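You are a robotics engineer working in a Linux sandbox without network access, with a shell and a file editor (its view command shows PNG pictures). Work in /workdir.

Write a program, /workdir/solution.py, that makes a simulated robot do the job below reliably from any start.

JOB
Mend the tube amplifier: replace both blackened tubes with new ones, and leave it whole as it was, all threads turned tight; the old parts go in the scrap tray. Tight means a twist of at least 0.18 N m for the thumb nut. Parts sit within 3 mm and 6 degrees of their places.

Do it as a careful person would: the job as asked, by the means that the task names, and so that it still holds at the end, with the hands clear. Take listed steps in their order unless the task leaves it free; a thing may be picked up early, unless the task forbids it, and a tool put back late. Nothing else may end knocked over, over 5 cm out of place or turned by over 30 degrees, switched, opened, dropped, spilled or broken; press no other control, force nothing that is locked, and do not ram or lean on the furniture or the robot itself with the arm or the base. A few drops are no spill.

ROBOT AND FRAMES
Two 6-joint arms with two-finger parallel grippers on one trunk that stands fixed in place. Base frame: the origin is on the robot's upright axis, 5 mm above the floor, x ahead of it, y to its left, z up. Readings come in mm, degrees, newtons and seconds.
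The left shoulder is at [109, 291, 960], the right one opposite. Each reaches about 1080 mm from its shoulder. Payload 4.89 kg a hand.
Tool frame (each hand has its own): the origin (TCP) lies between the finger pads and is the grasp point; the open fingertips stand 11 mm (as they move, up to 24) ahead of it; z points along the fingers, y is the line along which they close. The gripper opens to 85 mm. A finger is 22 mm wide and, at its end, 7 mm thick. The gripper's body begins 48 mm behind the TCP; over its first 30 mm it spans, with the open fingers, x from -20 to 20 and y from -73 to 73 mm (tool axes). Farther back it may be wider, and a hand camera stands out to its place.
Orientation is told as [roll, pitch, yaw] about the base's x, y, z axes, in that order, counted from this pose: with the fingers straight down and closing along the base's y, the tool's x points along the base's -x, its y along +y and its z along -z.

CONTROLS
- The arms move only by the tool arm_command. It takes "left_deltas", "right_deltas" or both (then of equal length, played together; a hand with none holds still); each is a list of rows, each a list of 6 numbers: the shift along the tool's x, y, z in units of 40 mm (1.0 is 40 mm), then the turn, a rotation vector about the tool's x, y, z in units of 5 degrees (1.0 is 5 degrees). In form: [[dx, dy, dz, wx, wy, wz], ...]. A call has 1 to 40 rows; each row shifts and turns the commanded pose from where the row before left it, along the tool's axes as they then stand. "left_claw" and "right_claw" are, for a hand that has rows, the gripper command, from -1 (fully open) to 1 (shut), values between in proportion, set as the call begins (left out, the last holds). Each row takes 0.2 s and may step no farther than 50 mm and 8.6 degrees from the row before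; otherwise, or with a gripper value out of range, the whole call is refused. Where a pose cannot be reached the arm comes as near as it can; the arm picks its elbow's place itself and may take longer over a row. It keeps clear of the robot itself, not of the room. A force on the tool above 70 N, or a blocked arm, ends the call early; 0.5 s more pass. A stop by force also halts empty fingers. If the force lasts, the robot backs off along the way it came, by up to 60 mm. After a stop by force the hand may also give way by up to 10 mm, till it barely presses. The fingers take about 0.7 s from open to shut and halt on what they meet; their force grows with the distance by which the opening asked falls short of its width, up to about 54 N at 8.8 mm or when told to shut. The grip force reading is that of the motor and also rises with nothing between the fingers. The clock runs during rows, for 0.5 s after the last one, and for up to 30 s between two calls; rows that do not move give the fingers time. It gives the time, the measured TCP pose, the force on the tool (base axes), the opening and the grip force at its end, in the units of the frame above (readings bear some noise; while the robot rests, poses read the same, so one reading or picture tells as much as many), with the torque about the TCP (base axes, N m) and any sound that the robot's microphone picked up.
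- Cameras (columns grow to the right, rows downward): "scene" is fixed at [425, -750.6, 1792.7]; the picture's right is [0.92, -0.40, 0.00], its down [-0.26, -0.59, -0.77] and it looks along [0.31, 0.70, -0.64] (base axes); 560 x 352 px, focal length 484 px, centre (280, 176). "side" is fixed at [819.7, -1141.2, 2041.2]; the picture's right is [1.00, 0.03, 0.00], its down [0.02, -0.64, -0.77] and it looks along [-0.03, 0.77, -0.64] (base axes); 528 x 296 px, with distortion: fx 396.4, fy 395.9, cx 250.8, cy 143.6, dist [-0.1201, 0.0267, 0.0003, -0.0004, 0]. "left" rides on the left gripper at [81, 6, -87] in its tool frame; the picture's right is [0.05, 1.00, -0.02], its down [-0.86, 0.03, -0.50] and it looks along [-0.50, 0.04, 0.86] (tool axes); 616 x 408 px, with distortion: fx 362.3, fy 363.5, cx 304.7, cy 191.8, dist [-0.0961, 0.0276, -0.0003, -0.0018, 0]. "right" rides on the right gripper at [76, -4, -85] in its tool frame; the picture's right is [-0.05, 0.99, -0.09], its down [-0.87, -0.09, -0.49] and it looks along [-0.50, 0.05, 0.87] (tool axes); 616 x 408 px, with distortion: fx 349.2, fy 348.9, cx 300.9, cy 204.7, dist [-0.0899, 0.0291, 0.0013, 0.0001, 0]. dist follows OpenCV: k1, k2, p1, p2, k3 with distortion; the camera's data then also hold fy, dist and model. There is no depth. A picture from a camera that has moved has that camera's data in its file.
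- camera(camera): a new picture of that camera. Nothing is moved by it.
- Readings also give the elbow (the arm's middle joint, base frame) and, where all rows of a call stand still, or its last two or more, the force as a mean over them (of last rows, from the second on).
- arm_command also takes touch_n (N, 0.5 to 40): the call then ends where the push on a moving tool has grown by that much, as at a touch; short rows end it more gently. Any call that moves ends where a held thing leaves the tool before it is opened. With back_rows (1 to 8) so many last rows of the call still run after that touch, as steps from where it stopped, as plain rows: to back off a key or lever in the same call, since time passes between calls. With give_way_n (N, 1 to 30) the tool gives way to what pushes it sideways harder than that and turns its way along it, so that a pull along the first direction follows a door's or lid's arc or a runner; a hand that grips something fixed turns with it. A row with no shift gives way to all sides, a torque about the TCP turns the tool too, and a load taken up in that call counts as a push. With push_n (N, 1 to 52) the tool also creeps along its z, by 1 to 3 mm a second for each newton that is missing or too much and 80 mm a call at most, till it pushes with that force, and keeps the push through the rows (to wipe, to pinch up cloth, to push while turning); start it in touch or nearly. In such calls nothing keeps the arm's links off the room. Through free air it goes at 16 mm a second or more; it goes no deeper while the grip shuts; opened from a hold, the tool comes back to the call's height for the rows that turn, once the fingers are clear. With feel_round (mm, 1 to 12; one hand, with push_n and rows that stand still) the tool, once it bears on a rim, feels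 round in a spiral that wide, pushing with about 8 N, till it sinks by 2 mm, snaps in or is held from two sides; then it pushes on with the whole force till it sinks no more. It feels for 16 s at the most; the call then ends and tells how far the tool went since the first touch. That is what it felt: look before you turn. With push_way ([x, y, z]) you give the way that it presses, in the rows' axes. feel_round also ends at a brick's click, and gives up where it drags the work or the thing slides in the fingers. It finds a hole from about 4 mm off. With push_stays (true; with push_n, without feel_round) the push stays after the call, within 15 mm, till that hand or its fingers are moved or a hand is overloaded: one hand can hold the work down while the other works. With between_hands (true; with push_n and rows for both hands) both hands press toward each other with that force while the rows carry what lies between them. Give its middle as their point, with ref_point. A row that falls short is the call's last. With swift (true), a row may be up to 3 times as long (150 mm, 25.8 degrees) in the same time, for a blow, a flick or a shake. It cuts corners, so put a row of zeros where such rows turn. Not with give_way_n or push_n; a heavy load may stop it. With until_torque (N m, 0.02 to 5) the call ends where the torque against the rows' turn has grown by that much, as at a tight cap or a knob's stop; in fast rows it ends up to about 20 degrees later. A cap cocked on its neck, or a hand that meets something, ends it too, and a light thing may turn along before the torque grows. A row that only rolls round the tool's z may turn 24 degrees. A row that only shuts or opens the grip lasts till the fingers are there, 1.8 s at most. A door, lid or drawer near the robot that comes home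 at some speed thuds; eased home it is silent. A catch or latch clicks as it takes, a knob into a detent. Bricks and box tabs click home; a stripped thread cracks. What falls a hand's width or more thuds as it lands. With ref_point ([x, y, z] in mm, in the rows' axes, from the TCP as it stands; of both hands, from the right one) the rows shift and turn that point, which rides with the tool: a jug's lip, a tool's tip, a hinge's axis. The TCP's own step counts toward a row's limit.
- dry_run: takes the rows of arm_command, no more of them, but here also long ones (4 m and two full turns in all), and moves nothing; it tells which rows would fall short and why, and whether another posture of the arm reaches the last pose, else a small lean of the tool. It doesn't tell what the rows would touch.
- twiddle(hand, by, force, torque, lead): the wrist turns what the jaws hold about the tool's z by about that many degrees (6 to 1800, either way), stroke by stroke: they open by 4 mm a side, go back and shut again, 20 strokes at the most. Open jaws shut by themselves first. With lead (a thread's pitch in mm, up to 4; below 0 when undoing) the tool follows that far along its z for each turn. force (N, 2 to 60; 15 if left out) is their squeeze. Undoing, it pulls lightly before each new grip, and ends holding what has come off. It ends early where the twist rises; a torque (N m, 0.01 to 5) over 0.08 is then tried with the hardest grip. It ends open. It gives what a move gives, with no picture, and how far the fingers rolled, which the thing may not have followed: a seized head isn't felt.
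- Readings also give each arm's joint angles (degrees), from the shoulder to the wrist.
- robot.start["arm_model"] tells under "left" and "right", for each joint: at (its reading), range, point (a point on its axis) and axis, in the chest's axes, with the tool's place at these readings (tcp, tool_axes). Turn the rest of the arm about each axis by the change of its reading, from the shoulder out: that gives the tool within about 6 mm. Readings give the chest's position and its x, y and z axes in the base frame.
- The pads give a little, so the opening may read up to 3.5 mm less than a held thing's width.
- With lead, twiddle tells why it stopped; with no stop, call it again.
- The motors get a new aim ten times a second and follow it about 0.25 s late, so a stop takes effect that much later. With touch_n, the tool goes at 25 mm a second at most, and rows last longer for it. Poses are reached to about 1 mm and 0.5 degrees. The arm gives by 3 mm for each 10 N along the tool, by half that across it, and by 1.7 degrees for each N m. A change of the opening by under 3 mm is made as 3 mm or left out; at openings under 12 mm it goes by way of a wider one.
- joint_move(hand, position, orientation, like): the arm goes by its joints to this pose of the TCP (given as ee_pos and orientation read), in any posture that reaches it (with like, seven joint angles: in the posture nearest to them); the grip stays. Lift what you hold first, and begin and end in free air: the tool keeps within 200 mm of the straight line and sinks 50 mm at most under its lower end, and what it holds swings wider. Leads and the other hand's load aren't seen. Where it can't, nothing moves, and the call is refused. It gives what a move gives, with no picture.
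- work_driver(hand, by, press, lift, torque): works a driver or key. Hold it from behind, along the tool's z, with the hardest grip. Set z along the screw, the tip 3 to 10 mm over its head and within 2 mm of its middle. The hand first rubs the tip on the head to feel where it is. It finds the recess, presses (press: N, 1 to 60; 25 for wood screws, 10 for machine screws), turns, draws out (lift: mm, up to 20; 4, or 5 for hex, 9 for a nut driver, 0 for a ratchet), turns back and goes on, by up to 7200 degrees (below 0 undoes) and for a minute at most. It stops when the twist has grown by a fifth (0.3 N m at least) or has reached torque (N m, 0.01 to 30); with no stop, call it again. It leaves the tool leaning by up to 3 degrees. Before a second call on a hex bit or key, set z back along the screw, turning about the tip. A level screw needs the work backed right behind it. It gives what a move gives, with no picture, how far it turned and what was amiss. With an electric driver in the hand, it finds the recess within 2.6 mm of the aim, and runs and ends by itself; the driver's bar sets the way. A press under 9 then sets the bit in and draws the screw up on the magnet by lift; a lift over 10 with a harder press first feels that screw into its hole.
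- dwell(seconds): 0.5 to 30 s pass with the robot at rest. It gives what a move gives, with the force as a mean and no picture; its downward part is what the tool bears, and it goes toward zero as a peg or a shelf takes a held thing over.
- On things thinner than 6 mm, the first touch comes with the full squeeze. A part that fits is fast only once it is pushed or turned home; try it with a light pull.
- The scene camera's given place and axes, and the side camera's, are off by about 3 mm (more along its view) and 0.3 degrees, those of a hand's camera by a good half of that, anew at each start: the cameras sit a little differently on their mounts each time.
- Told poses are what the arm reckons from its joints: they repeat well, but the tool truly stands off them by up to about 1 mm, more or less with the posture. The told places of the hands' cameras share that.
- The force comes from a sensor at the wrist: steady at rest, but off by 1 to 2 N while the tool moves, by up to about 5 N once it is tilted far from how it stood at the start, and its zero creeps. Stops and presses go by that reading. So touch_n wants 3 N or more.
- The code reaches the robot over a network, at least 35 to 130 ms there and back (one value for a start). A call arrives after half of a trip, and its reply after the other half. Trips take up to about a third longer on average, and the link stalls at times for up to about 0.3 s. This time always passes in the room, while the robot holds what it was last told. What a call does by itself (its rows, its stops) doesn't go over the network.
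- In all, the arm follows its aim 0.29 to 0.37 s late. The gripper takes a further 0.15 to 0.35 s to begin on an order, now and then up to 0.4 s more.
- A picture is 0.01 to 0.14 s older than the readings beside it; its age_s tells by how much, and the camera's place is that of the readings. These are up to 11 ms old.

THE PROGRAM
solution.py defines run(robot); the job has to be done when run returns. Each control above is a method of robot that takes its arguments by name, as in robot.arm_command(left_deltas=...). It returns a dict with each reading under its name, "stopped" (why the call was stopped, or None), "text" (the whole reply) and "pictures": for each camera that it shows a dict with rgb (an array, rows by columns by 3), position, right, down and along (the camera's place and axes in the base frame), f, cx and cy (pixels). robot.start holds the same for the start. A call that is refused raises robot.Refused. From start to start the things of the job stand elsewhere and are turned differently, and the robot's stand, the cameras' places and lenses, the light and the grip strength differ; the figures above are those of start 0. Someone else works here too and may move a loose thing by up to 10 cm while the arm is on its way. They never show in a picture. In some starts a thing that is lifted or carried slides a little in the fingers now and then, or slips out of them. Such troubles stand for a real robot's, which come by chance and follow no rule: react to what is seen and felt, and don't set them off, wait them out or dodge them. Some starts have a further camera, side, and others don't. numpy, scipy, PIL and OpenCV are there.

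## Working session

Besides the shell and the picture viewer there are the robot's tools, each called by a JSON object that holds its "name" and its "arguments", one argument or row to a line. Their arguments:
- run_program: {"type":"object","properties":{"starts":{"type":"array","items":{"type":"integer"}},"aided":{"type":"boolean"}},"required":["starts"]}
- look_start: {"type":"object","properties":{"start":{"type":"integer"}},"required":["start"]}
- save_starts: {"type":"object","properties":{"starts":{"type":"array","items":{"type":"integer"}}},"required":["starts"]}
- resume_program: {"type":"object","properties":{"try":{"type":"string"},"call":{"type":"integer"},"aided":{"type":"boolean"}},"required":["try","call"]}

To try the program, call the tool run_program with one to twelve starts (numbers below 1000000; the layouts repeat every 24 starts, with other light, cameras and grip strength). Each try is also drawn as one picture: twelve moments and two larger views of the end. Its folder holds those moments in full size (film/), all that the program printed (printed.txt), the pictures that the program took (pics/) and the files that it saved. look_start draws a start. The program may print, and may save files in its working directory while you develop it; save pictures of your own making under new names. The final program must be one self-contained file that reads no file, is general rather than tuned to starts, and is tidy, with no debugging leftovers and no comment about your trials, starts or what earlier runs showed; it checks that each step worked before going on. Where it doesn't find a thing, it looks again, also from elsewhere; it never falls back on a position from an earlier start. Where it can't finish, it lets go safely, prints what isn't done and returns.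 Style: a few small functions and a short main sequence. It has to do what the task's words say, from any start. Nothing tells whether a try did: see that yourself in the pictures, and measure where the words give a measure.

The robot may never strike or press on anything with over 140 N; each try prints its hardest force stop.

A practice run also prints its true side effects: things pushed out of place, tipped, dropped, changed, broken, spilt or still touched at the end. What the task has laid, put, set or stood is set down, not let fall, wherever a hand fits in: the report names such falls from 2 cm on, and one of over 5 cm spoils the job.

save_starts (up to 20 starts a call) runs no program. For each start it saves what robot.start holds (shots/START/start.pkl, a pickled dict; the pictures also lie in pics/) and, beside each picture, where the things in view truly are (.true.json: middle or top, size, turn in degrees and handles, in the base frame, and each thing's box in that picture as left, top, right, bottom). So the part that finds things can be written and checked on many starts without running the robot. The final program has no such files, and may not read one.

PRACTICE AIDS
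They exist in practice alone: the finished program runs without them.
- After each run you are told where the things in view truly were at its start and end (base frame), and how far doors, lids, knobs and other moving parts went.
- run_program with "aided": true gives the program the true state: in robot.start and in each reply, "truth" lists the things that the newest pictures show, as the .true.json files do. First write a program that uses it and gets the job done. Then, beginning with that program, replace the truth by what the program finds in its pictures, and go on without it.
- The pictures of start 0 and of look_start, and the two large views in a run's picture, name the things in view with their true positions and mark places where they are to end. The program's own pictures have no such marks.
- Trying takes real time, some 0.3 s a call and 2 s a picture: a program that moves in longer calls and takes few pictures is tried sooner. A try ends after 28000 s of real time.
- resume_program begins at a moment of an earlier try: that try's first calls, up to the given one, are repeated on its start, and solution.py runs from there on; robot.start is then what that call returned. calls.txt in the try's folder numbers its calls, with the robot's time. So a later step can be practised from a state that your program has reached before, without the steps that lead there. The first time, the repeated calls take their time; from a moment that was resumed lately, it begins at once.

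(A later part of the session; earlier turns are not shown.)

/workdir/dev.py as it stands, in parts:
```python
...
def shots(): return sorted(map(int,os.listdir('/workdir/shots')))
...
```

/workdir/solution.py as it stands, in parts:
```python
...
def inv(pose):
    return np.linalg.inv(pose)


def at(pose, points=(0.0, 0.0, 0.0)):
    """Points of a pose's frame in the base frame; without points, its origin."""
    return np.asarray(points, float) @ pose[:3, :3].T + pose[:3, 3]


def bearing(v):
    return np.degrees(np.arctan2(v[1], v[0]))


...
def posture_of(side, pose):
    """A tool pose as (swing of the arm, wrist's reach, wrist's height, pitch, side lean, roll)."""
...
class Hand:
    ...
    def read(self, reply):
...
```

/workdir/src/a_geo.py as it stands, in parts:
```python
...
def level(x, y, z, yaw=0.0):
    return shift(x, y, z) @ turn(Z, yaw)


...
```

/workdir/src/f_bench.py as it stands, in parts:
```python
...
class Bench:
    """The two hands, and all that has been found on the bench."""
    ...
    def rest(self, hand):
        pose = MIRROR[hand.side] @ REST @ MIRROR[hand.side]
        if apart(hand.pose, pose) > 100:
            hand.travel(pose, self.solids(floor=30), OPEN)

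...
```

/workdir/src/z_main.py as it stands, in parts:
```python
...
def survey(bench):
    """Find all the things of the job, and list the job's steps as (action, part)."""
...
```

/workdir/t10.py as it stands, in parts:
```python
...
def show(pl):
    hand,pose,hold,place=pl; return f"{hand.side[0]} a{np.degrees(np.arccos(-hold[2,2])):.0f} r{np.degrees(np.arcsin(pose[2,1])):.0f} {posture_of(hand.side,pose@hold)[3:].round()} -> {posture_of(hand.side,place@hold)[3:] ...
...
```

```bash
cd /workdir && cat src/g_moves.py src/z_main.py; cat dev.py; cat t10.py
```

```text
# ---------------------------------------------------------------- taking and placing

def hover(pose):
    """The pose from which the hand sees what it is about to take, or has let go, at this one."""
    return shift(z=40) @ pose @ shift(z=-35)


def sight(hand, part, span):
    """Check by the hand's camera that a part is within span of where it is believed to be, and note just where."""
    share, pose = part.refit(hand.look(), part.pose, span, range(-8, 9, 2), (3, 3, 3, 4, 4, 0) if isinstance(part, Tube)
                             else (3, 3, 0.3, 0, 0, 3))
    if share > part.least_share and not (part.fitted and isinstance(part, Tube)):
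        part.pose = pose
    return share > part.least_share


def choose(bench, part, places):
    """The plan for a part. A tube that cannot go straight to a place is first laid down more handily."""
    plan = bench.plan(part, places)
    if not plan and isinstance(part, Tube):
        hand, solids = bench.nearest_hand(at(bench.chassis.pose)), bench.solids(part)
        hold = part.hold(part.GRIP, 55, 0, 180)
        plan = bench.plan(part, [(merit, pose) for merit, pose in bench.free_places(part)
                                 if hand.comfort(shift(z=-15) @ pose @ hold @ shift(z=-20), OPEN, solids) > 5.2])
    if not plan:
        raise Trouble("neither hand can get at the %s" % part.name)
    return plan


def approach(bench, part, places):
    """Bring a hand over a part, and see that the part is still there: (hand, its pose, hold, place)."""
    for _ in range(6):
        hand, pose, hold, place = choose(bench, part, places())
        if apart(hand.pose, hover(pose @ hold)) < 60 and part.seen_by is hand:
            return hand, pose, hold, place
        bench.travel(hand, hover(pose @ hold), part.size[0] + part.slack)
        part.seen_by = hand if sight(hand, part, 4 if part.fitted else 20) else None
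        if not part.seen_by:
            bench.locate(part)
    raise Trouble("the %s is not where it was seen" % part.name)


def take(bench, hand, part, pose, hold):
    """Grip a part and lift it, out of its seat if it sits in one."""
    grasp, opening = pose @ hold, part.size[0] + part.slack
    bench.travel(hand, shift(z=35) @ grasp, opening)
    if part.low and not (part.fitted and isinstance(part, Bar)):
        left = hand.lower(grasp, 8)
        grasp = shift(z=max(left + 1.2 + fingertip(part.size[0]) - fingertip(opening), -3)) @ grasp
    else:
        left = hand.lower(grasp, 0)
    if left > 7:
        raise Trouble("the fingers meet something on their way to the %s" % part.name)
    hand.move(grasp)
    hand.grip(part.size[0] - 7)
    if abs(hand.width - part.size[0]) > 4:
        raise Trouble("the fingers have missed the %s" % part.name)
    hand.part, hand.hold = part, inv(pose) @ hand.pose
    if part.fitted:
        part.loosen(hand)
        part.fitted = False
    else:
        hand.rise(40, 12)


def check_hold(hand):
    """See how the part lies in the fingers now."""
    part, picture = hand.part, hand.look()
    picture.pose = hand.mount
    guesses = [shift(z=15) @ turn(Y, angle) @ shift(z=-15) @ inv(hand.hold) for angle in (0, -8, 8)]
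    share, pose = max((part.refit(picture, guess, 10, give=part.play) for guess in guesses), key=first)
    if share > part.least_share:
        hand.hold = inv(pose)
    return share > part.least_share


def release(hand):
    """Open the fingers a little and draw them up and away."""
    part, hand.part = hand.part, None
    part.pose, part.seen_by = hand.pose @ inv(hand.hold), None
    hand.grip(part.size[0] + 7)
    hand.rise(40, 15)
    hand.move(hand.pose @ shift(z=-35))


def put(bench, hand, place):
    """Take the held part to a place and leave it there, made fast if the place is its seat."""
    part = hand.part
    home = not isinstance(part, OldTube) and apart(place, bench.chassis.pose @ part.seat) < 1
    height = shift(z=part.travel if home else 40)
    bench.travel(hand, height @ place @ hand.hold)
    if not check_hold(hand) and home:
        raise Trouble("the %s is not seen in the fingers" % part.name)
    hand.move(height @ place @ hand.hold)
    if home:
        part.fasten(hand, place @ hand.hold)
    elif not -19 < hand.lower(place @ hand.hold, 22) < 12:
        raise Trouble("the %s does not come to rest where it should" % part.name)
    part.fitted = home
    release(hand)
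    if home:
        part.pose = place
    if not sight(hand, part, 2 if home else 25):
        bench.locate(part)


def recover(bench):
    """After a mishap, free the hands: set down what they still hold, and look for what they have lost."""
    for hand in bench.hands:
        part = hand.part
        if part and abs(hand.width - part.size[0]) < 4 and not part.fitted:
            hand.rise(part.travel, 10)
            put(bench, hand, bench.best_place(hand, part, hand.hold, bench.free_places(part))[1])
        elif part:
            release(hand)
            bench.locate(part)
        else:
            hand.rise(45, 15)


def bring(bench, part, places):
    """Bring a part to one of the poses that places() gives, trying anew after a mishap."""
    for _ in range(6):
        try:
            hand, pose, hold, place = approach(bench, part, places)
            take(bench, hand, part, pose, hold)
            put(bench, hand, place)
            if any(apart(place, wanted) < 5 for _, wanted in places()):
                return
        except Trouble as trouble:
            print("Trying anew:", trouble)
            recover(bench)
    raise Trouble("the %s cannot be brought to its place" % part.name)


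# ---------------------------------------------------------------- the job

def survey(bench):
    """Find all the things of the job, and list the job's steps as (action, part)."""
    bench.find_amplifier([Picture(shot) for shot in bench.robot.start["pictures"].values()])
    scale = bench.chassis.scale
    covers = [bench.fitted(Nut, y, CAGE_TOP + Nut.SIZE[2]) for y in (STUD_Y, -STUD_Y)]
    covers += [bench.fitted(Cage, 0, CAGE_TOP), bench.fitted(Bar, 0, BAR_TOP)]
    old = [bench.fitted(OldTube, y, SOCKET_TOP + Tube.BASE) for y in (-SOCKET_Y, SOCKET_Y)]
    new = [NewTube(scale, seat=tube.seat) for tube in old[::-1]]
    bench.tray = Tray(1.0)
    bench.look_round([bench.tray, *new], [Stand(scale)])
    return ([(park, part) for part in covers] + [(scrap, tube) for tube in old]
            + [(mount, part) for part in new + covers[::-1]])


def park(bench, part):
    bring(bench, part, lambda: bench.free_places(part))


def scrap(bench, tube):
    bench.locate(bench.tray)
    bench.measure_chassis()
    bring(bench, tube, lambda: bench.tray_places(tube, bench.tray))


def mount(bench, part):
    bench.measure_chassis()
    bring(bench, part, lambda: bench.seats(part))


def run(robot):
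    bench = Bench(robot)
    steps = survey(bench)
    for action, part in steps:
        action(bench, part)
    for hand in bench.hands:
        bench.rest(hand)
import glob,pickle,json,os,sys
for f in sorted(glob.glob('/workdir/src/[a-y]_*.py')): exec(compile(open(f).read(),f,'exec'))
np.set_printoptions(precision=2,suppress=True,linewidth=170)
def ld(f): return pickle.load(open(f,'rb'))
def shots(): return sorted(map(int,os.listdir('/workdir/shots')))
def canvas(pic,k=2): return cv2.resize(np.clip(pic.rgb,0,255).astype(np.uint8)[:,:,::-1],None,fx=k,fy=k,interpolation=cv2.INTER_CUBIC)
def dots(im,pic,pts,col=(0,255,0),k=2,r=1):
    for u in pic.pixels(np.reshape(pts,(-1,3))):
        if np.abs(u).max()<5000: cv2.circle(im,(int((u[0]+.5)*k*16-8),int((u[1]+.5)*k*16-8)),int(r*16),col,-1,cv2.LINE_AA,4)
def tile(ims,cols,out):
    H=max(i.shape[0] for i in ims);W=max(i.shape[1] for i in ims)
    o=np.zeros((-(-len(ims)//cols)*H,cols*W,3),np.uint8)
    for k,i in enumerate(ims): o[k//cols*H:k//cols*H+i.shape[0],k%cols*W:k%cols*W+i.shape[1]]=i
    cv2.imwrite(out,o)
def tri(obs):
    r=least_squares(lambda p:np.concatenate([pic.pixels(p)-u for pic,u in obs]),[850,250,830.]); return r.x,np.abs(r.fun).max()
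def surveys(): return {int(f.split('start')[1].split('/')[0]):ld(f) for f in sorted(glob.glob('/workdir/runs/*/survey.pkl'),key=lambda f:int(f.split('start')[1].split('/')[0]))}
def label(im,t): cv2.putText(im,str(t),(3,16),0,0.55,(0,255,0),2); return im
class Fake:
    def __init__(s,start): s.start=start
    def camera(s,camera): return {'pictures':{camera:s.shot}}
def hands(s):
    r=Fake(ld(f'/workdir/shots/{s}/start.pkl')); return {k:Hand(r,k) for k in ('left','right')}
def seen(H,shot,width=85.3):
    h=H[shot.get('side','left')]; h.robot.shot=shot; h.width=shot.get('width',width); return h.look()
def canvas(pic,k=2): return cv2.resize(np.clip(np.nan_to_num(pic.rgb,nan=90),0,255).astype(np.uint8)[:,:,::-1],None,fx=k,fy=k,interpolation=cv2.INTER_CUBIC if k>1 else cv2.INTER_AREA)
def drawn(pic,part,pose,half=60,size=240,text=''):
    k=size/(2*half/pic.pitch(at(pose))); im=canvas(pic,k)
    o=at(pose,part.outline(at(inv(pose),at(pic.pose)))); dots(im,pic,o.mean(1),k=k)
    return label(cv2.getRectSubPix(im,(size,size),tuple(map(float,pic.pixels(o.mean((0,1)))*k))),text)
from dev import *
import time
def show(pl):
    hand,pose,hold,place=pl; return f"{hand.side[0]} a{np.degrees(np.arccos(-hold[2,2])):.0f} r{np.degrees(np.arcsin(pose[2,1])):.0f} {posture_of(hand.side,pose@hold)[3:].round()} -> {posture_of(hand.side,place@hold)[3:].round()}"
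for s,B in ld('benches.pkl').items():
    B.bare.append(at(B.chassis.pose,lattice(range(-100,150,3),range(400,550,3),[0]))); t0=time.time(); o=f'{s}:'; B.fitted(Bar,0,BAR_TOP); old=[B.fitted(OldTube,y,SOCKET_TOP+10.2) for y in (-26,26)]
    for k in (Nut,Cage,Bar):
        for p in [t for t in B.things if type(t) is k]:
            pl=B.plan(p,B.free_places(p)); p.pose=pl[3]; p.fitted=False; o+=f' {k.__name__[0]}{at(inv(B.chassis.pose)@p.pose)[:2].round()}'
    print(o,round(time.time()-t0)); tr=[t for t in B.things if type(t) is Tray]
    for p in old:
        pl=tr and B.plan(p,B.tray_places(p,tr[0]))
        if pl: p.pose=pl[3]
        else: B.things.remove(p)
        print('   old',pl and show(pl),end='')
    print()
    for p,q in zip([t for t in B.things if type(t) is NewTube],old[::-1]):
        p.seat=q.seat; o=f'   new {at(p.pose).round()} {bearing(p.pose[:,2]):.0f}'
        for i in range(3):
            try: pl=choose(B,p,B.seats(p))
            except Trouble as e: o+=' FAIL'; break
            o+=' | '+show(pl); p.pose=pl[3]
            if not p.low: break
            o+=str(at(p.pose)[:2].round())
        print(o,round(time.time()-t0))
d=surveys()[11]; B=ld('benches.pkl')[11]; H={h.side:h for h in B.hands}; T=NewTube(.96); tr=[t for t in d['truth0'] if t['name']=='red-based tube' and t['tilt']<10][0]
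for tag in ('wide0','wide1'):
    p=seen(H,d[tag]); sp=spots(p,B.point(20,-220,MAT)+11*Z,260,17,redness,6); print(tr['centre'],sp.round())
    sh,pose=T.refit(p,level(*tr['centre'])@shift(z=-21),5);facing = pose @ turn(Z, bearing(at(inv(pose), at(p.pose))))
    print(sh,[np.median(redness(p.colours(at(facing, lattice([13], [-7, 0, 7], heights))))) for heights in ((-5, 0, 5), (35, 42, 49))])
```

View /workdir/start0/pics/000_scene.png

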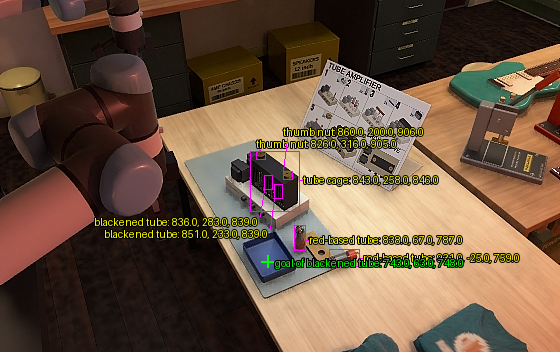

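```bash
cd /workdir && cat t6.py t11.py mont.py; ls runs; ls runs/010_start1 runs/006_start0; cat survey_exp.py
```

```text
from dev import *
import time
S=surveys(); ims=[]; OUT={}
for s,d in S.items():
    t0=time.time(); st=ld(f'shots/{s}/start.pkl'); B=Bench(Fake(st)); H={h.side:h for h in B.hands}
    it=iter(['nut2','nut0','nut1']); B.view=lambda *a:seen(H,d[next(it)])
    B.find_amplifier([Picture(p) for p in st['pictures'].values()]); sc=B.chassis.scale; T=d['truth0'][0]
    o=f"{s} {sc:.3f} {T['size'][0]/157:.3f} {(B.point(0,0,CAGE_TOP)-[*T['centre'][:2],T['foot_top_z'][1]]).round(1)} {bearing(B.chassis.pose[:,0])-T['yaw']:.1f}"
    parts=[B.fitted(Cage,0,CAGE_TOP),B.fitted(Nut,STUD_Y,CAGE_TOP+12.6),B.fitted(Nut,-STUD_Y,CAGE_TOP+12.6)]
    p0=B.chassis.pose; it=iter(['nut2','nut0']); B.measure_chassis(); o+=f' {step_between(p0,B.chassis.pose)[[0,1,2,5]]}'
    miss=[Tray(1),NewTube(sc),NewTube(sc),Stand(sc)]
    for tag,(x,y) in (('wide0',(20,-220)),('park',(0,280)),('wide1',(20,-220)),('amp',(150,100))):
        p=seen(H,d[tag]); c=B.point(x,y,MAT); im=canvas(p,.6); B.bare.append(bare_ground(p,c)); dots(im,p,B.bare[-1][::23],(255,255,255),.6,.5)
        for m in list(miss):
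            if B.spot(m,p,c,260):
                miss.remove(m); o+=f' {m.name[-4:]}@{tag}'
                e=rectangle(*m.size[:2]) if isinstance(m,Tray) else m.outline(at(inv(m.pose),at(p.pose)))
                dots(im,p,at(m.pose,e.mean(1)),k=.6,r=.6)
                if isinstance(m,Tray): o+=str(m.size[:2].round())
        if tag=='wide0' or s in (4,9,13) and tag=='park': ims.append(label(im,s))
    print(o,round(time.time()-t0)); del B.view; OUT[s]=B
tile(ims,5,'v/a.png'); pickle.dump(OUT,open('benches.pkl','wb'))
from dev import *
B=ld('benches.pkl')[1]; B.fitted(Bar,0,BAR_TOP); old=[B.fitted(OldTube,y,SOCKET_TOP+10.2) for y in (-26,26)]
h=B.hands[0]
for k in (Nut,Cage,Bar):
  for p in [t for t in B.things if type(t) is k]:
    F=B.free_places(p); print(k,len(F),[round(h.comfort(a@b,p.size[0]+12,B.solids(p)),1) for m,a,b in p.holds()])
    pl=B.plan(p,F); p.pose=pl[3]; p.fitted=False
import sys,cv2,numpy as np
# mont.py out cols scale files...
out,cols,sc=sys.argv[1],int(sys.argv[2]),float(sys.argv[3])
ims=[]
for f in sys.argv[4:]:
    crop=None
    if ':' in f: f,crop=f.split(':'); crop=list(map(int,crop.split(',')))
    i=cv2.imread(f)
    if crop: i=i[crop[1]:crop[3],crop[0]:crop[2]]
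    i=cv2.resize(i,None,fx=sc,fy=sc,interpolation=cv2.INTER_CUBIC if sc>1 else cv2.INTER_AREA)
    cv2.putText(i,f.replace('runs/','')[-34:],(3,12),0,0.4,(0,255,0),1)
    ims.append(i)
H=max(i.shape[0] for i in ims);W=max(i.shape[1] for i in ims)
rows=-(-len(ims)//cols)
o=np.zeros((rows*H,cols*W,3),np.uint8)
for k,i in enumerate(ims): o[k//cols*H:k//cols*H+i.shape[0],k%cols*W:k%cols*W+i.shape[1]]=i
cv2.imwrite(out,o)
002_start0
003_start0
004_start0
005_start0
006_start0
008_start0
009_start1
009_start13
009_start14
009_start2
009_start5
009_start6
010_start1
010_start11
010_start13
010_start14
010_start17
010_start18
010_start19
010_start2
010_start4
010_start5
010_start6
010_start9
runs/006_start0:
base.pkl
base.png
base2.pkl
base2.png
calls.txt
film
film.png
o0.pkl
o0.png
o1.pkl
o1.png
og0.pkl
og0.png
og1.pkl
og1.png
pics
printed.txt
r0.pkl
r0.png
r1.pkl
r1.png
r2.pkl
r2.png
sock-73.pkl
sock-73.png
sock17.pkl
sock17.png
sockn.pkl
sockn.png
solution.py
tray0.pkl
tray0.png
tray1.pkl
tray1.png

runs/010_start1:
calls.txt
film
film.png
pics
printed.txt
solution.py
survey.pkl
import pickle
def run(robot):
    L, R = Hand(robot, 'left'), Hand(robot, 'right')
    amp = spot_amplifier([Picture(p) for p in robot.start['pictures'].values()])[0][1]
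    solids = [block(amp, (-2000,-2000,-400), (2000,2000,-75)), block(amp, (-90,-110,-160), (90,180,25))]
    out = {}
    cam = robot.camera
    last = {}
    def camera(camera):
        last['r'] = cam(camera=camera); return last['r']
    class Rb:
        start = robot.start; arm_command = staticmethod(robot.arm_command)
    Rb.camera = staticmethod(camera)
    L.robot = R.robot = Rb
    def shot(tag, h, target, d, yaw):
        try:
            h.view(np.array(target, float), d, yaw, solids)
        except Trouble as e:
            print(tag, e); return
        out[tag] = dict(last['r']['pictures'][h.side], truth=last['r']['truth'], tool=h.pose, side=h.side)
    rest = level(470, 400, 1150) @ FINGERS_DOWN
    R.travel(MIRROR['right'] @ rest @ MIRROR['right'], solids)
    yaw = bearing(amp[:, 0])
    shot('amp', L, at(amp, [0,30,-60]), 340, yaw)
    for k, a in enumerate((0, 90, -90)):
        shot(f'nut{k}', L, at(amp, [0,0,10]), 190, yaw + a)
    shot('park', L, at(amp, [0,280,-155]), 400, yaw)
    shot('wide0', L, at(amp, [20,-220,-155]), 400, yaw)
    shot('wide1', L, at(amp, [20,-220,-155]), 400, yaw - 80)
    truth = robot.camera(camera='scene')['truth']
    out['truth0'], out['truth1'] = robot.start['truth'], truth
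    tubes = [t for t in truth if t['name'] == 'red-based tube']
    if len(tubes) < 2: tubes = [t for t in robot.start['truth'] if t['name'] == 'red-based tube']
    cur = L
    for k, t in enumerate(sorted(tubes, key=lambda t: -t['centre'][1])):
        h = L if t['centre'][1] > 0 else R
        if h is not cur: cur.travel(MIRROR[cur.side] @ rest @ MIRROR[cur.side], solids); cur = h
        b = bearing(np.array(t['centre']) - at(MIRROR[h.side], ARM_BASE))
        shot(f'tube{k}a', h, t['centre'], 230, b - 70)
        shot(f'tube{k}b', h, t['centre'], 230, b + 70)
    pickle.dump(out, open('survey.pkl', 'wb'))
```

```bash
cd /workdir && ls runs/010_start1/pics | head -30; head -c 1500 runs/010_start1/calls.txt; echo; df -h /workdir | tail -1; python - <<'E'
import pickle
d=pickle.load(open('runs/010_start1/survey.pkl','rb'))
for t in d['truth1']: print(t)
print({k:v for k,v in d['amp'].items() if k not in('rgb','truth')})
s=pickle.load(open('shots/1/start.pkl','rb')); print(s.keys())
E
```

```text
000_left.json
000_left.png
000_right.json
000_right.png
000_scene.json
000_scene.png
000_side.json
000_side.png
004_left.json
004_left.png
006_left.json
006_left.png
009_left.json
009_left.png
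012_left.json
012_left.png
014_left.json
014_left.png
017_left.json
017_left.png
019_left.json
019_left.png
020_scene.json
020_scene.png
022_left.json
022_left.png
025_left.json
025_left.png
028_left.json
028_left.png
1 7.2 s arm_command
2 9.7 s arm_command
3 9.8 s camera
4 12.0 s arm_command
5 12.1 s camera
6 16.1 s arm_command
7 16.2 s camera
8 21.5 s arm_command
9 21.6 s camera
10 24.8 s arm_command
11 24.8 s camera
12 28.6 s arm_command
13 28.7 s camera
14 31.6 s arm_command
15 31.7 s camera
16 31.8 s camera
17 33.7 s arm_command
18 33.8 s camera
19 38.1 s arm_command
20 38.2 s camera
21 43.2 s arm_command
22 43.3 s camera
23 47.6 s arm_command
24 47.7 s camera

/dev/vda        252G  1.9G   80G   3% /
{'name': 'tube cage', 'centre': [771.0, 392.0, 846.0], 'size': [153.0, 53.0, 102.0], 'yaw': -102.0, 'tilt': 0, 'foot_top_z': [795.0, 897.0]}
{'name': 'red-based tube', 'centre': [891.0, 345.0, 761.0], 'size': [30.0, 30.0, 85.0], 'yaw': -102.0, 'tilt': 91, 'foot_top_z': [745.0, 777.0]}
{'name': 'red-based tube', 'centre': [884.0, 3.0, 753.0], 'size': [30.0, 30.0, 85.0], 'yaw': -75.0, 'tilt': 91, 'foot_top_z': [731.0, 774.0]}
{'name': 'thumb nut', 'centre': [784.0, 449.0, 905.0], 'size': [25.0, 25.0, 12.0], 'yaw': -57.0, 'tilt': 0, 'foot_top_z': [899.0, 911.0]}
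{'name': 'thumb nut', 'centre': [758.0, 335.0, 905.0], 'size': [25.0, 25.0, 12.0], 'yaw': -27.0, 'tilt': 0, 'foot_top_z': [899.0, 911.0]}
{'name': 'blackened tube', 'centre': [776.0, 417.0, 839.0], 'size': [30.0, 30.0, 85.0], 'yaw': -102.0, 'tilt': 0, 'foot_top_z': [796.0, 881.0]}
{'name': 'scrap tray', 'top': [713.0, 212.0, 750.0], 'size': [125.0, 98.0], 'yaw': -103.0}
{'name': 'scrap tray', 'centre': [713.0, 212.0, 761.0], 'size': [136.0, 108.0, 30.0], 'yaw': -103.0, 'tilt': 0, 'foot_top_z': [746.0, 776.0]}
{'name': 'amplifier chassis', 'centre': [774.0, 430.0, 827.0], 'size': [245.0, 143.0, 161.0], 'yaw': -102.0, 'tilt': 0, 'foot_top_z': [746.0, 907.0]}
{'name': 'repair board', 'centre': [765.0, 421.0, 749.0], 'size': [623.0, 264.0, 22.0], 'yaw': -88.0, 'tilt': 0, 'foot_top_z': [738.0, 759.0]}
{'position': array([ 648.1,  455.1, 1158.9]), 'right': array([0.1318, 0.9913, 0.0048]), 'down': array([ 0.9077, -0.1226,  0.4012]), 'along': array([ 0.3984, -0.0485, -0.916 ]), 'f': 408.3, 'cx': 315.0, 'cy': 191.8, 'fy': 407.9, 'dist': array([-0.0843,  0.0183,  0.0013,  0.0004,  0.    ]), 'model': 'radial', 'age_s': 0.034, 'tool': array([[-9.76666328e-01,  2.14722119e-01, -4.15876787e-03,
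         7.24500000e+02],
       [ 2.14734019e-01,  9.76668945e-01, -2.65966086e-03,
         4.32900000e+02],
       [ 3.49065142e-03, -3.49063015e-03, -9.99987815e-01,
         1.07490000e+03],
       [ 0.00000000e+00,  0.00000000e+00,  0.00000000e+00,
         1.00000000e+00]]), 'side': 'left'}
dict_keys(['stopped', 'text', 'time_s', 'left_ee_pos', 'left_orientation', 'left_wrist_force', 'left_wrist_torque', 'left_width', 'left_grip_force', 'left_joint angles', 'left_elbow', 'right_ee_pos', 'right_orientation', 'right_wrist_force', 'right_wrist_torque', 'right_width', 'right_grip_force', 'right_joint angles', 'right_elbow', 'chest position', 'chest axes', 'pictures', 'arm_model'])
```

```bash
cd /workdir && cat > dbg.py <<'E'


# ================================================================ DEBUG TAIL
import pickle, io, sys, base64, zlib, traceback, time as _time
np.set_printoptions(precision=1, suppress=True, linewidth=200)
_G = globals(); _LOG = []; _print = print; _ST = {'n': 0, 't': 0.0}
def log(*a):
    with open('log.txt', 'a') as f: f.write(' '.join(map(str, a)) + '\n')
def print(*a):
    _print('[%d %.0fs]' % (_ST['n'], _ST['t']), *a); log('##', *a)
def _stack():
    f, o = sys._getframe(2), []
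    while f and f.f_code.co_name != 'run':
        if f.f_code.co_name not in ('play', 'follow', 'w', '<listcomp>', '<genexpr>', '<lambda>', 'bring'): o.append(f.f_code.co_name)
        f = f.f_back
    return '/'.join(o[:4][::-1])
class Proxy:
    def __init__(s, r): s.r = r; s.start = r.start; s.Refused = r.Refused; s.truth = {}
    def __getattr__(s, name):
        def call(**k):
            _ST['n'] += 1; n = _ST['n']; r = getattr(s.r, name)(**k); _ST['t'] = r.get('time_s', _ST['t'])
            if name == 'camera':
                log(n, _stack(), 'camera', k['camera']); s.truth[n] = r.get('truth'); pickle.dump(s.truth, open('truth.pkl', 'wb')); return r
            sides = [h for h in ('left', 'right') if h + '_deltas' in k or k.get('hand') == h]
            o = {a: (round(b, 2) if isinstance(b, float) else b) for a, b in k.items() if 'deltas' not in a and a not in ('push_way', 'hand') and 'claw' not in a}
            for h in sides:
                rows = np.array(k.get(h + '_deltas', [[0] * 6])); w = '' if h + '_claw' not in k else 'W%.1f' % ((1 - k[h + '_claw']) * 42.5)
                log(n, '%.1f' % _ST['t'], _stack(), h[0], len(rows), w, o or '', '->', np.array(r[h + '_ee_pos']), np.array(r[h + '_orientation']),
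                    'F', np.array(r[h + '_wrist_force']), 'T', r[h + '_wrist_torque'], 'w', r[h + '_width'], 'g', r[h + '_grip_force'],
                    (r['stopped'] or '')[:200], r.get('heard') or '')
            if name != 'arm_command' or 'feel_round' in k: log('   TEXT', ' | '.join(l for l in r['text'].split('\n') if not l.startswith(('left_', 'right_', 'chest', 'time')))[:500])
            return r
        return call
class _P(pickle.Pickler):
    def persistent_id(s, o):
        if isinstance(o, Proxy): return '@robot'
        if (isinstance(o, type) or callable(o)) and _G.get(getattr(o, '__name__', '')) is o and getattr(o, '__module__', '') == __name__: return o.__name__
def _save(name, o):
    with open(name, 'wb') as f: _P(f).dump(o)
def _wrap(owner, name, show):
    f = owner[name] if isinstance(owner, dict) else getattr(owner, name)
    def w(*a, **k):
        t = _time.process_time(); r = f(*a, **k)
        try: s = show(r, *a)
        except Exception as e: s = repr(e)
        if s is not None: log('   ', name, s, 'cpu%.1f' % (_time.process_time() - t))
        return r
    owner.__setitem__(name, w) if isinstance(owner, dict) else setattr(owner, name, w)
def _p(p): return None if p is None else '%s y%.1f z%s' % (at(p), bearing(p[:, 0]), np.array2string(p[:3, 2], precision=2))
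_wrap(Thing, 'refit', lambda r, t, *a: '%s %.2f %s' % (t.name, r[0], _p(r[1])) if 'search' not in _stack() else None)
_wrap(Bench, 'spot', lambda r, b, t, *a: '%s %s %s' % (t.name, r, _p(t.pose) if r else ''))
_wrap(Bench, 'measure_chassis', lambda r, b, *a: _p(b.chassis.pose))
_wrap(Bench, 'find_amplifier', lambda r, b, *a: '%.3f %s' % (b.chassis.scale, _p(b.chassis.pose)))
_wrap(Bench, 'plan', lambda r, b, t, *a: '%s %s' % (t.name, r and '%s slant %.0f take %s put %s at %s' % (r[0].side, np.degrees(np.arccos(-r[2][2, 2])), posture_of(r[0].side, r[1] @ r[2])[3:], posture_of(r[0].side, r[3] @ r[2])[3:], _p(r[3]))))
_wrap(_G, 'check_hold', lambda r, h, *a: '%s hold %s' % (r, _p(h.hold)))
def _looked(r, h, *a):
    _save('look_%03d.pkl' % _ST['n'], dict(side=h.side, pose=h.pose, mount=h.mount, width=h.width, hold=h.hold, part=h.part, chassis=_ST['bench'].chassis, things=_ST['bench'].things))
_wrap(Hand, 'look', _looked)
def run(robot):
    robot = Proxy(robot)
    try:
        if _STATE:
            class U(pickle.Unpickler):
                def persistent_load(s, i): return robot if i == '@robot' else _G[i]
            bench, steps, k0, _ST['n'] = U(io.BytesIO(zlib.decompress(base64.b64decode(_STATE)))).load(); _ST['bench'] = bench
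        else:
            bench = _ST['bench'] = Bench(robot); steps = survey(bench); k0 = 0
        for k, (action, part) in list(enumerate(steps))[k0:_STOP]:
            _save('state_%d.pkl' % k, (bench, steps, k, _ST['n']))
            log('==== STEP', k, action.__name__, part.name, 'call', _ST['n'], 't', _ST['t'])
            action(bench, part)
        _save('state_%d.pkl' % (k + 1), (bench, steps, k + 1, _ST['n']))
        print('done to step', k)
        for hand in bench.hands: bench.rest(hand)
    except Exception:
        print('FAILED', traceback.format_exc()[-700:])
E
cat > build.py <<'E'
#!/usr/bin/env python3
# build.py            -> clean solution.py
# build.py dbg [stop] [run_dir step] -> with debug tail (resume state embedded)
import sys,glob,base64,zlib,re
src=''.join(open(f).read() for f in sorted(glob.glob('/workdir/src/*.py')))
a=sys.argv[1:]
if a:
    stop=int(a[1]) if len(a)>1 else 99; st=''
    if len(a)>2:
        st=base64.b64encode(zlib.compress(open(f'/workdir/runs/{a[2]}/state_{a[3]}.pkl','rb').read())).decode()
        print([l for l in open(f'/workdir/runs/{a[2]}/log.txt') if l.startswith(f'==== STEP {a[3]} ')])
    src+=open('/workdir/dbg.py').read()+f'_STOP={stop}\n_STATE={st!r}\n'
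    if len(a)>4: src+=open(a[4]).read()
open('/workdir/solution.py','w').write(src); compile(src,'s','exec'); print(len(src.split('\n')),'lines',len(src))
E
chmod +x build.py
time python t6.py
```

```text
1 0.971 0.975 [-0.3  0.   0.3] 89.5 [-0.27  0.02  0.14 -0.14] tray@wide0[137. 110.] tube@wide0 tube@wide0 tand@wide0 18
2 0.962 0.962 [-0.4 -0.  -0.2] 89.7 [-0.39  0.45  0.15 -0.  ] tray@wide0[136. 122.] tube@wide0 tube@wide0 tand@wide0 15
4 1.033 1.032 [ 0.4 -0.3 -0.4] 89.7 [-0.16  0.32  0.31  0.09] tube@wide0 tube@wide0 tand@wide0 tray@wide1[111. 129.] 17
5 1.014 1.013 [-0.1 -0.2 -0. ] 90.3 [ 0.14 -0.    0.08  0.02] tray@wide0[120. 111.] tube@wide0 tube@wide0 tand@wide0 14
6 0.993 0.994 [-0.4 -0.1  0.5] 89.7 [-0.4   0.1   0.2  -0.07] tray@wide0[120. 106.] tube@wide0 tube@wide0 tand@wide0 15
9 1.004 1.006 [0.2 0.4 1.1] 90.2 [-0.29  0.11  0.24 -0.07] tray@wide0[105. 126.] tube@wide0 tube@wide0 tand@wide0 16
11 0.960 0.955 [ 0.4  0.2 -0.8] 90.1 [-0.68 -0.07  0.24 -0.08] tube@wide0 tand@wide0 tray@wide1[124. 115.] 15
13 0.958 0.962 [ 0.5 -0.1 -0.2] 89.6 [-0.75 -0.37  0.18 -0.34] tray@wide0[122. 118.] tube@wide0 tube@wide0 tand@wide0 17
14 1.016 1.019 [ 0.  -0.8 -0.5] 89.5 [-0.1  -0.28  0.26  0.04] tray@wide0[139. 115.] tube@wide0 tand@wide0 tube@amp 19
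17 0.966 0.962 [-0.2 -0.3 -3.5] 90.2 [0.18 1.02 0.42 0.13] tube@wide0 tube@wide0 tand@wide0 16
18 0.960 0.962 [0.4 0.  1.2] 90.3 [0.57 0.58 0.38 0.18] tray@wide0[122. 113.] tube@wide0 tube@wide0 tand@wide0 16
19 0.980 0.981 [-0.4 -0.1  1.4] 90.4 [-0.26 -0.36 -0.07 -0.12] tube@wide0 tube@wide0 tand@wide0 tray@wide1[139. 110.] 16
real	3m13.857s
user	3m8.849s
sys	0m4.040s
```

```bash
cd /workdir && ./build.py dbg 4
```

```text
1263 lines 60043
```

{"name": "run_program", "arguments": {
  "starts": [0],
  "aided": true
}}

```text
start 0: the program ran to its end; ended at 147 s after 61 calls; force stops 0; side effects: none; picture: runs/011_start0/film.png
truly, at the start (base frame, mm): tube cage middle [843.0, 258.0, 846.0], turned -73.0 degrees; red-based tube middle [838.0, 67.0, 787.0], turned -53.0 degrees; red-based tube middle [931.0, -25.0, 759.0], turned -101.0 degrees; thumb nut middle [826.0, 316.0, 905.0], turned -73.0 degrees; thumb nut middle [860.0, 200.0, 906.0], turned -165.0 degrees; blackened tube middle [836.0, 283.0, 839.0], turned -73.0 degrees; blackened tube middle [851.0, 233.0, 839.0], turned -73.0 degrees; scrap tray top [743.0, 63.0, 748.0], turned 93.0 degrees
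truly, at the end (base frame, mm): tube cage middle [843.0, 258.0, 846.0], turned -73.0 degrees; red-based tube middle [838.0, 67.0, 787.0], turned -53.0 degrees; red-based tube middle [931.0, -25.0, 759.0], turned -101.0 degrees; thumb nut middle [826.0, 316.0, 905.0], turned -73.0 degrees; thumb nut middle [860.0, 200.0, 906.0], turned -165.0 degrees; blackened tube middle [836.0, 283.0, 839.0], turned -73.0 degrees; blackened tube middle [851.0, 233.0, 839.0], turned -73.0 degrees; scrap tray top [743.0, 63.0, 748.0], turned 93.0 degrees; amplifier chassis middle [827.0, 294.0, 826.0], turned -73.0 degrees; scrap tray middle [743.0, 63.0, 759.0], turned 93.0 degrees; repair board middle [799.0, 280.0, 746.0], turned -87.0 degrees
[61 146s] FAILED Traceback (most recent call last):
  File "solution.py", line 1251, in run
    bench = _ST['bench'] = Bench(robot); steps = survey(bench); k0 = 0
                                                 ~~~~~~^^^^^^^
  File "solution.py", line 1158, in survey
    bench.look_round([bench.tray, *new], [Stand(scale)])
    ~~~~~~~~~~~~~~~~^^^^^^^^^^^^^^^^^^^^^^^^^^^^^^^^^^^^
  File "solution.py", line 954, in look_round
    raise Trouble("the %s is not found" % missing[0].name)
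<run_path>.Trouble: the scrap tray is not found
```

```bash
cd /workdir; cut -c1-200 runs/011_start0/log.txt | head -50; python mont.py v/a.png 4 0.6 $(ls runs/011_start0/pics/*.png | sed -n 5,16p)
```

```text
1 6.5 view/travel/rest/travel r 10 W85.0  -> [ 469.5 -399.7 1150.1] [ 0.2 -0.1  0. ] F [0.4 0.4 0.1] T [-0.04, 0.06, 0.02] w 85.3 g 0.0  
2 10.5 find_amplifier/view/travel/travel l 12 W85.0  -> [ 824.3  263.  1019.8] [ -0.1   0.2 -48.7] F [ 0.  -0.3  0.4] T [0.04, 0.0, 0.0] w 85.3 g 0.0  
3 survey/find_amplifier/view/look camera left
4 13.1 find_amplifier/view/travel/travel l 9 W85.0  -> [ 830.5  249.8 1018.5] [ 0.1 -0.1 16.3] F [ 0.2 -0.8  0.8] T [0.1, 0.03, -0.01] w 85.3 g 0.0  
5 survey/find_amplifier/view/look camera left
6 16.6 find_amplifier/view/travel/travel l 9 W85.0  -> [ 844.4  249.9 1018.4] [ 0.   0.2 81. ] F [-0.3 -0.2  0. ] T [0.02, -0.05, 0.0] w 85.3 g 0.1  
7 survey/find_amplifier/view/look camera left
    refit thumb nut 1.00 [825.1 316.  914. ] y16.2 z[0. 0. 1.] cpu0.0
    refit thumb nut 0.98 [858.8 201.9 914.4] y16.2 z[0. 0. 1.] cpu0.0
    refit thumb nut 0.98 [825.  314.9 912.9] y16.2 z[0. 0. 1.] cpu0.0
    refit thumb nut 0.96 [858.4 200.5 914.4] y16.2 z[0. 0. 1.] cpu0.0
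    refit thumb nut 1.00 [825.8 314.4 912.2] y16.2 z[0. 0. 1.] cpu0.0
    refit thumb nut 1.00 [859.3 199.3 914.6] y16.2 z[0. 0. 1.] cpu0.0
    find_amplifier 1.004 [843.  257.8 792.8] y16.4 z[0. 0. 1.] cpu9.5
8 26.5 look_round/view/travel/travel l 13 W85.0  -> [ 712.5  628.5 1020.3] [-0.3  0.2 16.3] F [ 0.7 -1.   0.6] T [0.14, 0.1, 0.0] w 85.3 g 0.1  
9 survey/look_round/view/look camera left
    spot scrap tray False  cpu0.0
    spot new tube False  cpu0.8
    spot new tube False  cpu0.8
    spot tube stand False  cpu0.6
10 30.6 look_round/view/travel/travel l 5 W85.0  -> [ 621.2  508.5 1020. ] [ 0.2 -0.2 16.4] F [0.3 0.2 0.6] T [-0.03, 0.03, 0.0] w 85.3 g 0.0  
11 survey/look_round/view/look camera left
    spot scrap tray False  cpu0.0
    spot new tube False  cpu0.8
    spot new tube False  cpu0.8
    spot tube stand False  cpu0.6
12 38.0 look_round/view/travel/travel l 18 W85.0  -> [ 786.1   -7.5 1022.7] [ 0.  -0.3 16.4] F [ 0.7 -0.4  0.4] T [0.04, 0.09, 0.01] w 85.3 g 0.1  
13 survey/look_round/view/look camera left
    spot scrap tray False  cpu0.0
    spot new tube True [956.2 -26.3 753.4] y179.1 z[-1.    0.03 -0.02] cpu0.8
    spot new tube False  cpu0.8
    spot tube stand True [880.7  46.7 755.7] y3.1 z[-0.04  0.    1.  ] cpu0.6
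14 45.5 view/travel/rest/travel l 18 W85.0  -> [ 470.3  400.5 1149.7] [-0.2  0.4 -0.4] F [0.7 0.1 0.7] T [-0.02, 0.11, 0.01] w 85.3 g 0.1  
15 50.0 look_round/view/travel/travel r 17 W85.0  -> [ 888.3 -114.6 1015.7] [ 0.1 -3.9 16. ] F [-0.3  0.1  0.2] T [0.0, -0.04, 0.01] w 85.3 g 0.1  
16 survey/look_round/view/look camera right
    spot scrap tray False  cpu0.0
    spot new tube True [838.1  68.1 762.9] y-0.0 z[0.   0.01 1.  ] cpu0.8
17 55.1 view/travel/rest/travel r 17 W85.0  -> [ 471.5 -401.3 1149.8] [ 0.  -0.3  0.2] F [ 0.5 -0.1  0.2] T [0.01, 0.09, -0.01] w 85.3 g 0.0  
18 59.4 look_round/view/travel/travel l 17 W85.0  -> [ 928.3  169.8 1010.8] [-4.  -6.9 16.7] F [ 0.6 -0.3  0.2] T [0.05, 0.08, 0.0] w 85.3 g 0.0  
19 survey/look_round/view/look camera left
    spot scrap tray False  cpu0.0
20 61.7 look_round/view/travel/travel l 7 W85.0  -> [ 913.9  405.6 1023.1] [-0.3 -0.4 16.3] F [ 0.1 -0.7  0.3] T [0.11, -0.01, 0.0] w 85.3 g 0.1  
21 survey/look_round/view/look camera left
    spot scrap tray False  cpu0.0
22 65.0 look_round/view/travel/travel l 12 W85.0  -> [967.6   9.7 968.7] [-15.4 -19.5  19.1] F [ 1.3 -0.1  2.9] T [0.05, 0.34, -0.04] w 85.3 g 0.0  
23 survey/look_round/view/look camera left
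    spot scrap tray False  cpu0.0
24 68.6 look_round/view/travel/travel l 13 W85.0  -> [ 630.4  229.7 1022. ] [-0.3 -0.1 16.3] F [ 0.6 -0.6 -0.3] T [0.1, 0.07, 0.0] w 85.3 g 0.0  
25 survey/look_round/view/look camera left
    spot scrap tray False  cpu0.0
```

View /workdir/v/a.png

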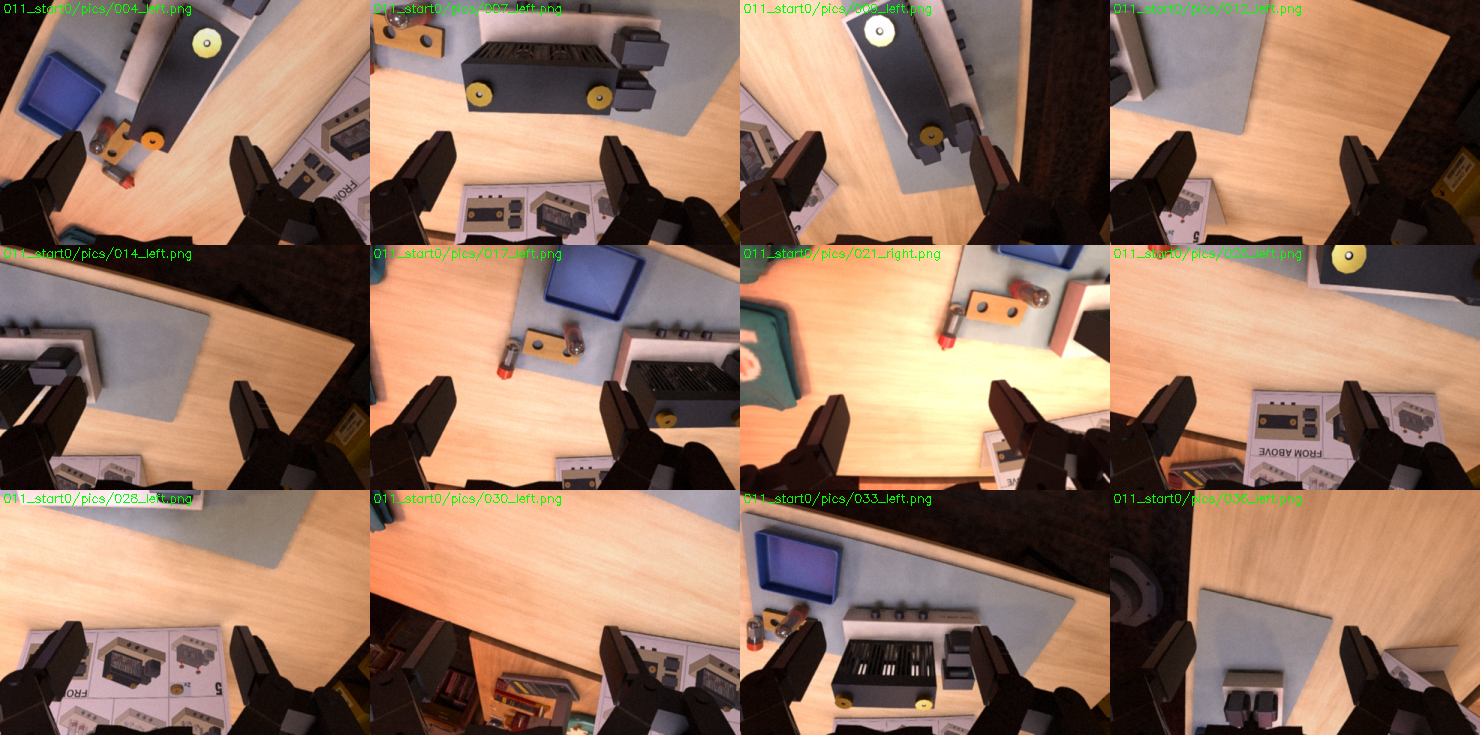

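```bash
cd /workdir && cat > t12.py <<'E'
from dev import *
for s in shots():
    T={}
    for f in glob.glob(f'shots/{s}/pics/*.true.json'):
        d=json.load(open(f)); d=d if isinstance(d,list) else d.get('things',d)
        for t in d: T[(t['name'],tuple(t.get('centre',t.get('top',[0]))))]=t
    T=list(T.values()); c=[t for t in T if t['name']=='tube cage'][0]; P=level(*c['centre'],c['yaw']+90)
    f=lambda n:[at(inv(P),t.get('centre',t.get('top')))[:2].round().astype(int).tolist() for t in T if t['name']==n]
    print(s,c['centre'][:2],c['yaw']+90,'tray',f('scrap tray')[:1],'tubes',f('red-based tube'),'mat',f('repair board'))
E
python t12.py
```

```text
0 [843.0, 258.0] 17.0 tray [[-153, -157]] tubes [[-61, -181], [1, -296]] mat []
1 [771.0, 392.0] -12.0 tray [[-19, -188]] tubes [[127, -21], [191, -357]] mat []
2 [855.0, 86.0] -23.0 tray [[19, -270]] tubes [[265, -79], [153, -183]] mat []
4 [870.0, 170.0] 15.0 tray [[-153, -197]] tubes [[12, -234], [-27, -320]] mat []
5 [759.0, 245.0] 1.0 tray [[-70, -177]] tubes [[52, -119], [33, -311]] mat []
6 [706.0, 427.0] 11.0 tray [[-73, -210]] tubes [[129, -160], [64, -324]] mat []
9 [818.0, 255.0] 2.0 tray [[-65, -224]] tubes [[104, -209], [26, -289]] mat []
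10 [908.0, 263.0] -13.0 tray [[-103, -203]] tubes [[81, -180], [-40, -426]] mat []
11 [873.0, 80.0] -4.0 tray [[-109, -186]] tubes [[-23, -175], [-10, -304]] mat []
12 [764.0, 325.0] 1.0 tray [[-72, -202]] tubes [[123, -182], [96, -281]] mat []
13 [509.0, 738.0] 45.0 tray [[-86, -235]] tubes [[-25, -125], [150, -178]] mat []
14 [828.0, 338.0] -15.0 tray [[-41, -175]] tubes [[251, 53], [106, -250]] mat []
15 [888.0, 360.0] -25.0 tray [[25, -346]] tubes [[128, -59], [157, -257]] mat []
16 [848.0, 155.0] -3.0 tray [[-116, -200]] tubes [[35, -152], [43, -247]] mat []
17 [812.0, 112.0] -4.0 tray [[-111, -174]] tubes [[102, -127], [58, -238]] mat []
18 [814.0, 118.0] -20.0 tray [[-35, -169]] tubes [[167, -126], [120, -287]] mat []
19 [739.0, 363.0] 27.0 tray [[-100, -183]] tubes [[120, -176], [-75, -376]] mat [[-3, 47]]
24 [843.0, 258.0] 17.0 tray [[-153, -157]] tubes [[-61, -181], [-11, -295]] mat []
26 [855.0, 86.0] -23.0 tray [[19, -270]] tubes [[228, -103], [153, -183]] mat []
35 [873.0, 80.0] -4.0 tray [[-109, -186]] tubes [[-23, -175], [-10, -298]] mat []
37 [887.0, 158.0] -3.0 tray [[-79, -234]] tubes [[-47, -128], [73, -217]] mat []
38 [828.0, 338.0] -15.0 tray [[-41, -175]] tubes [[272, 63], [106, -250]] mat []
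```

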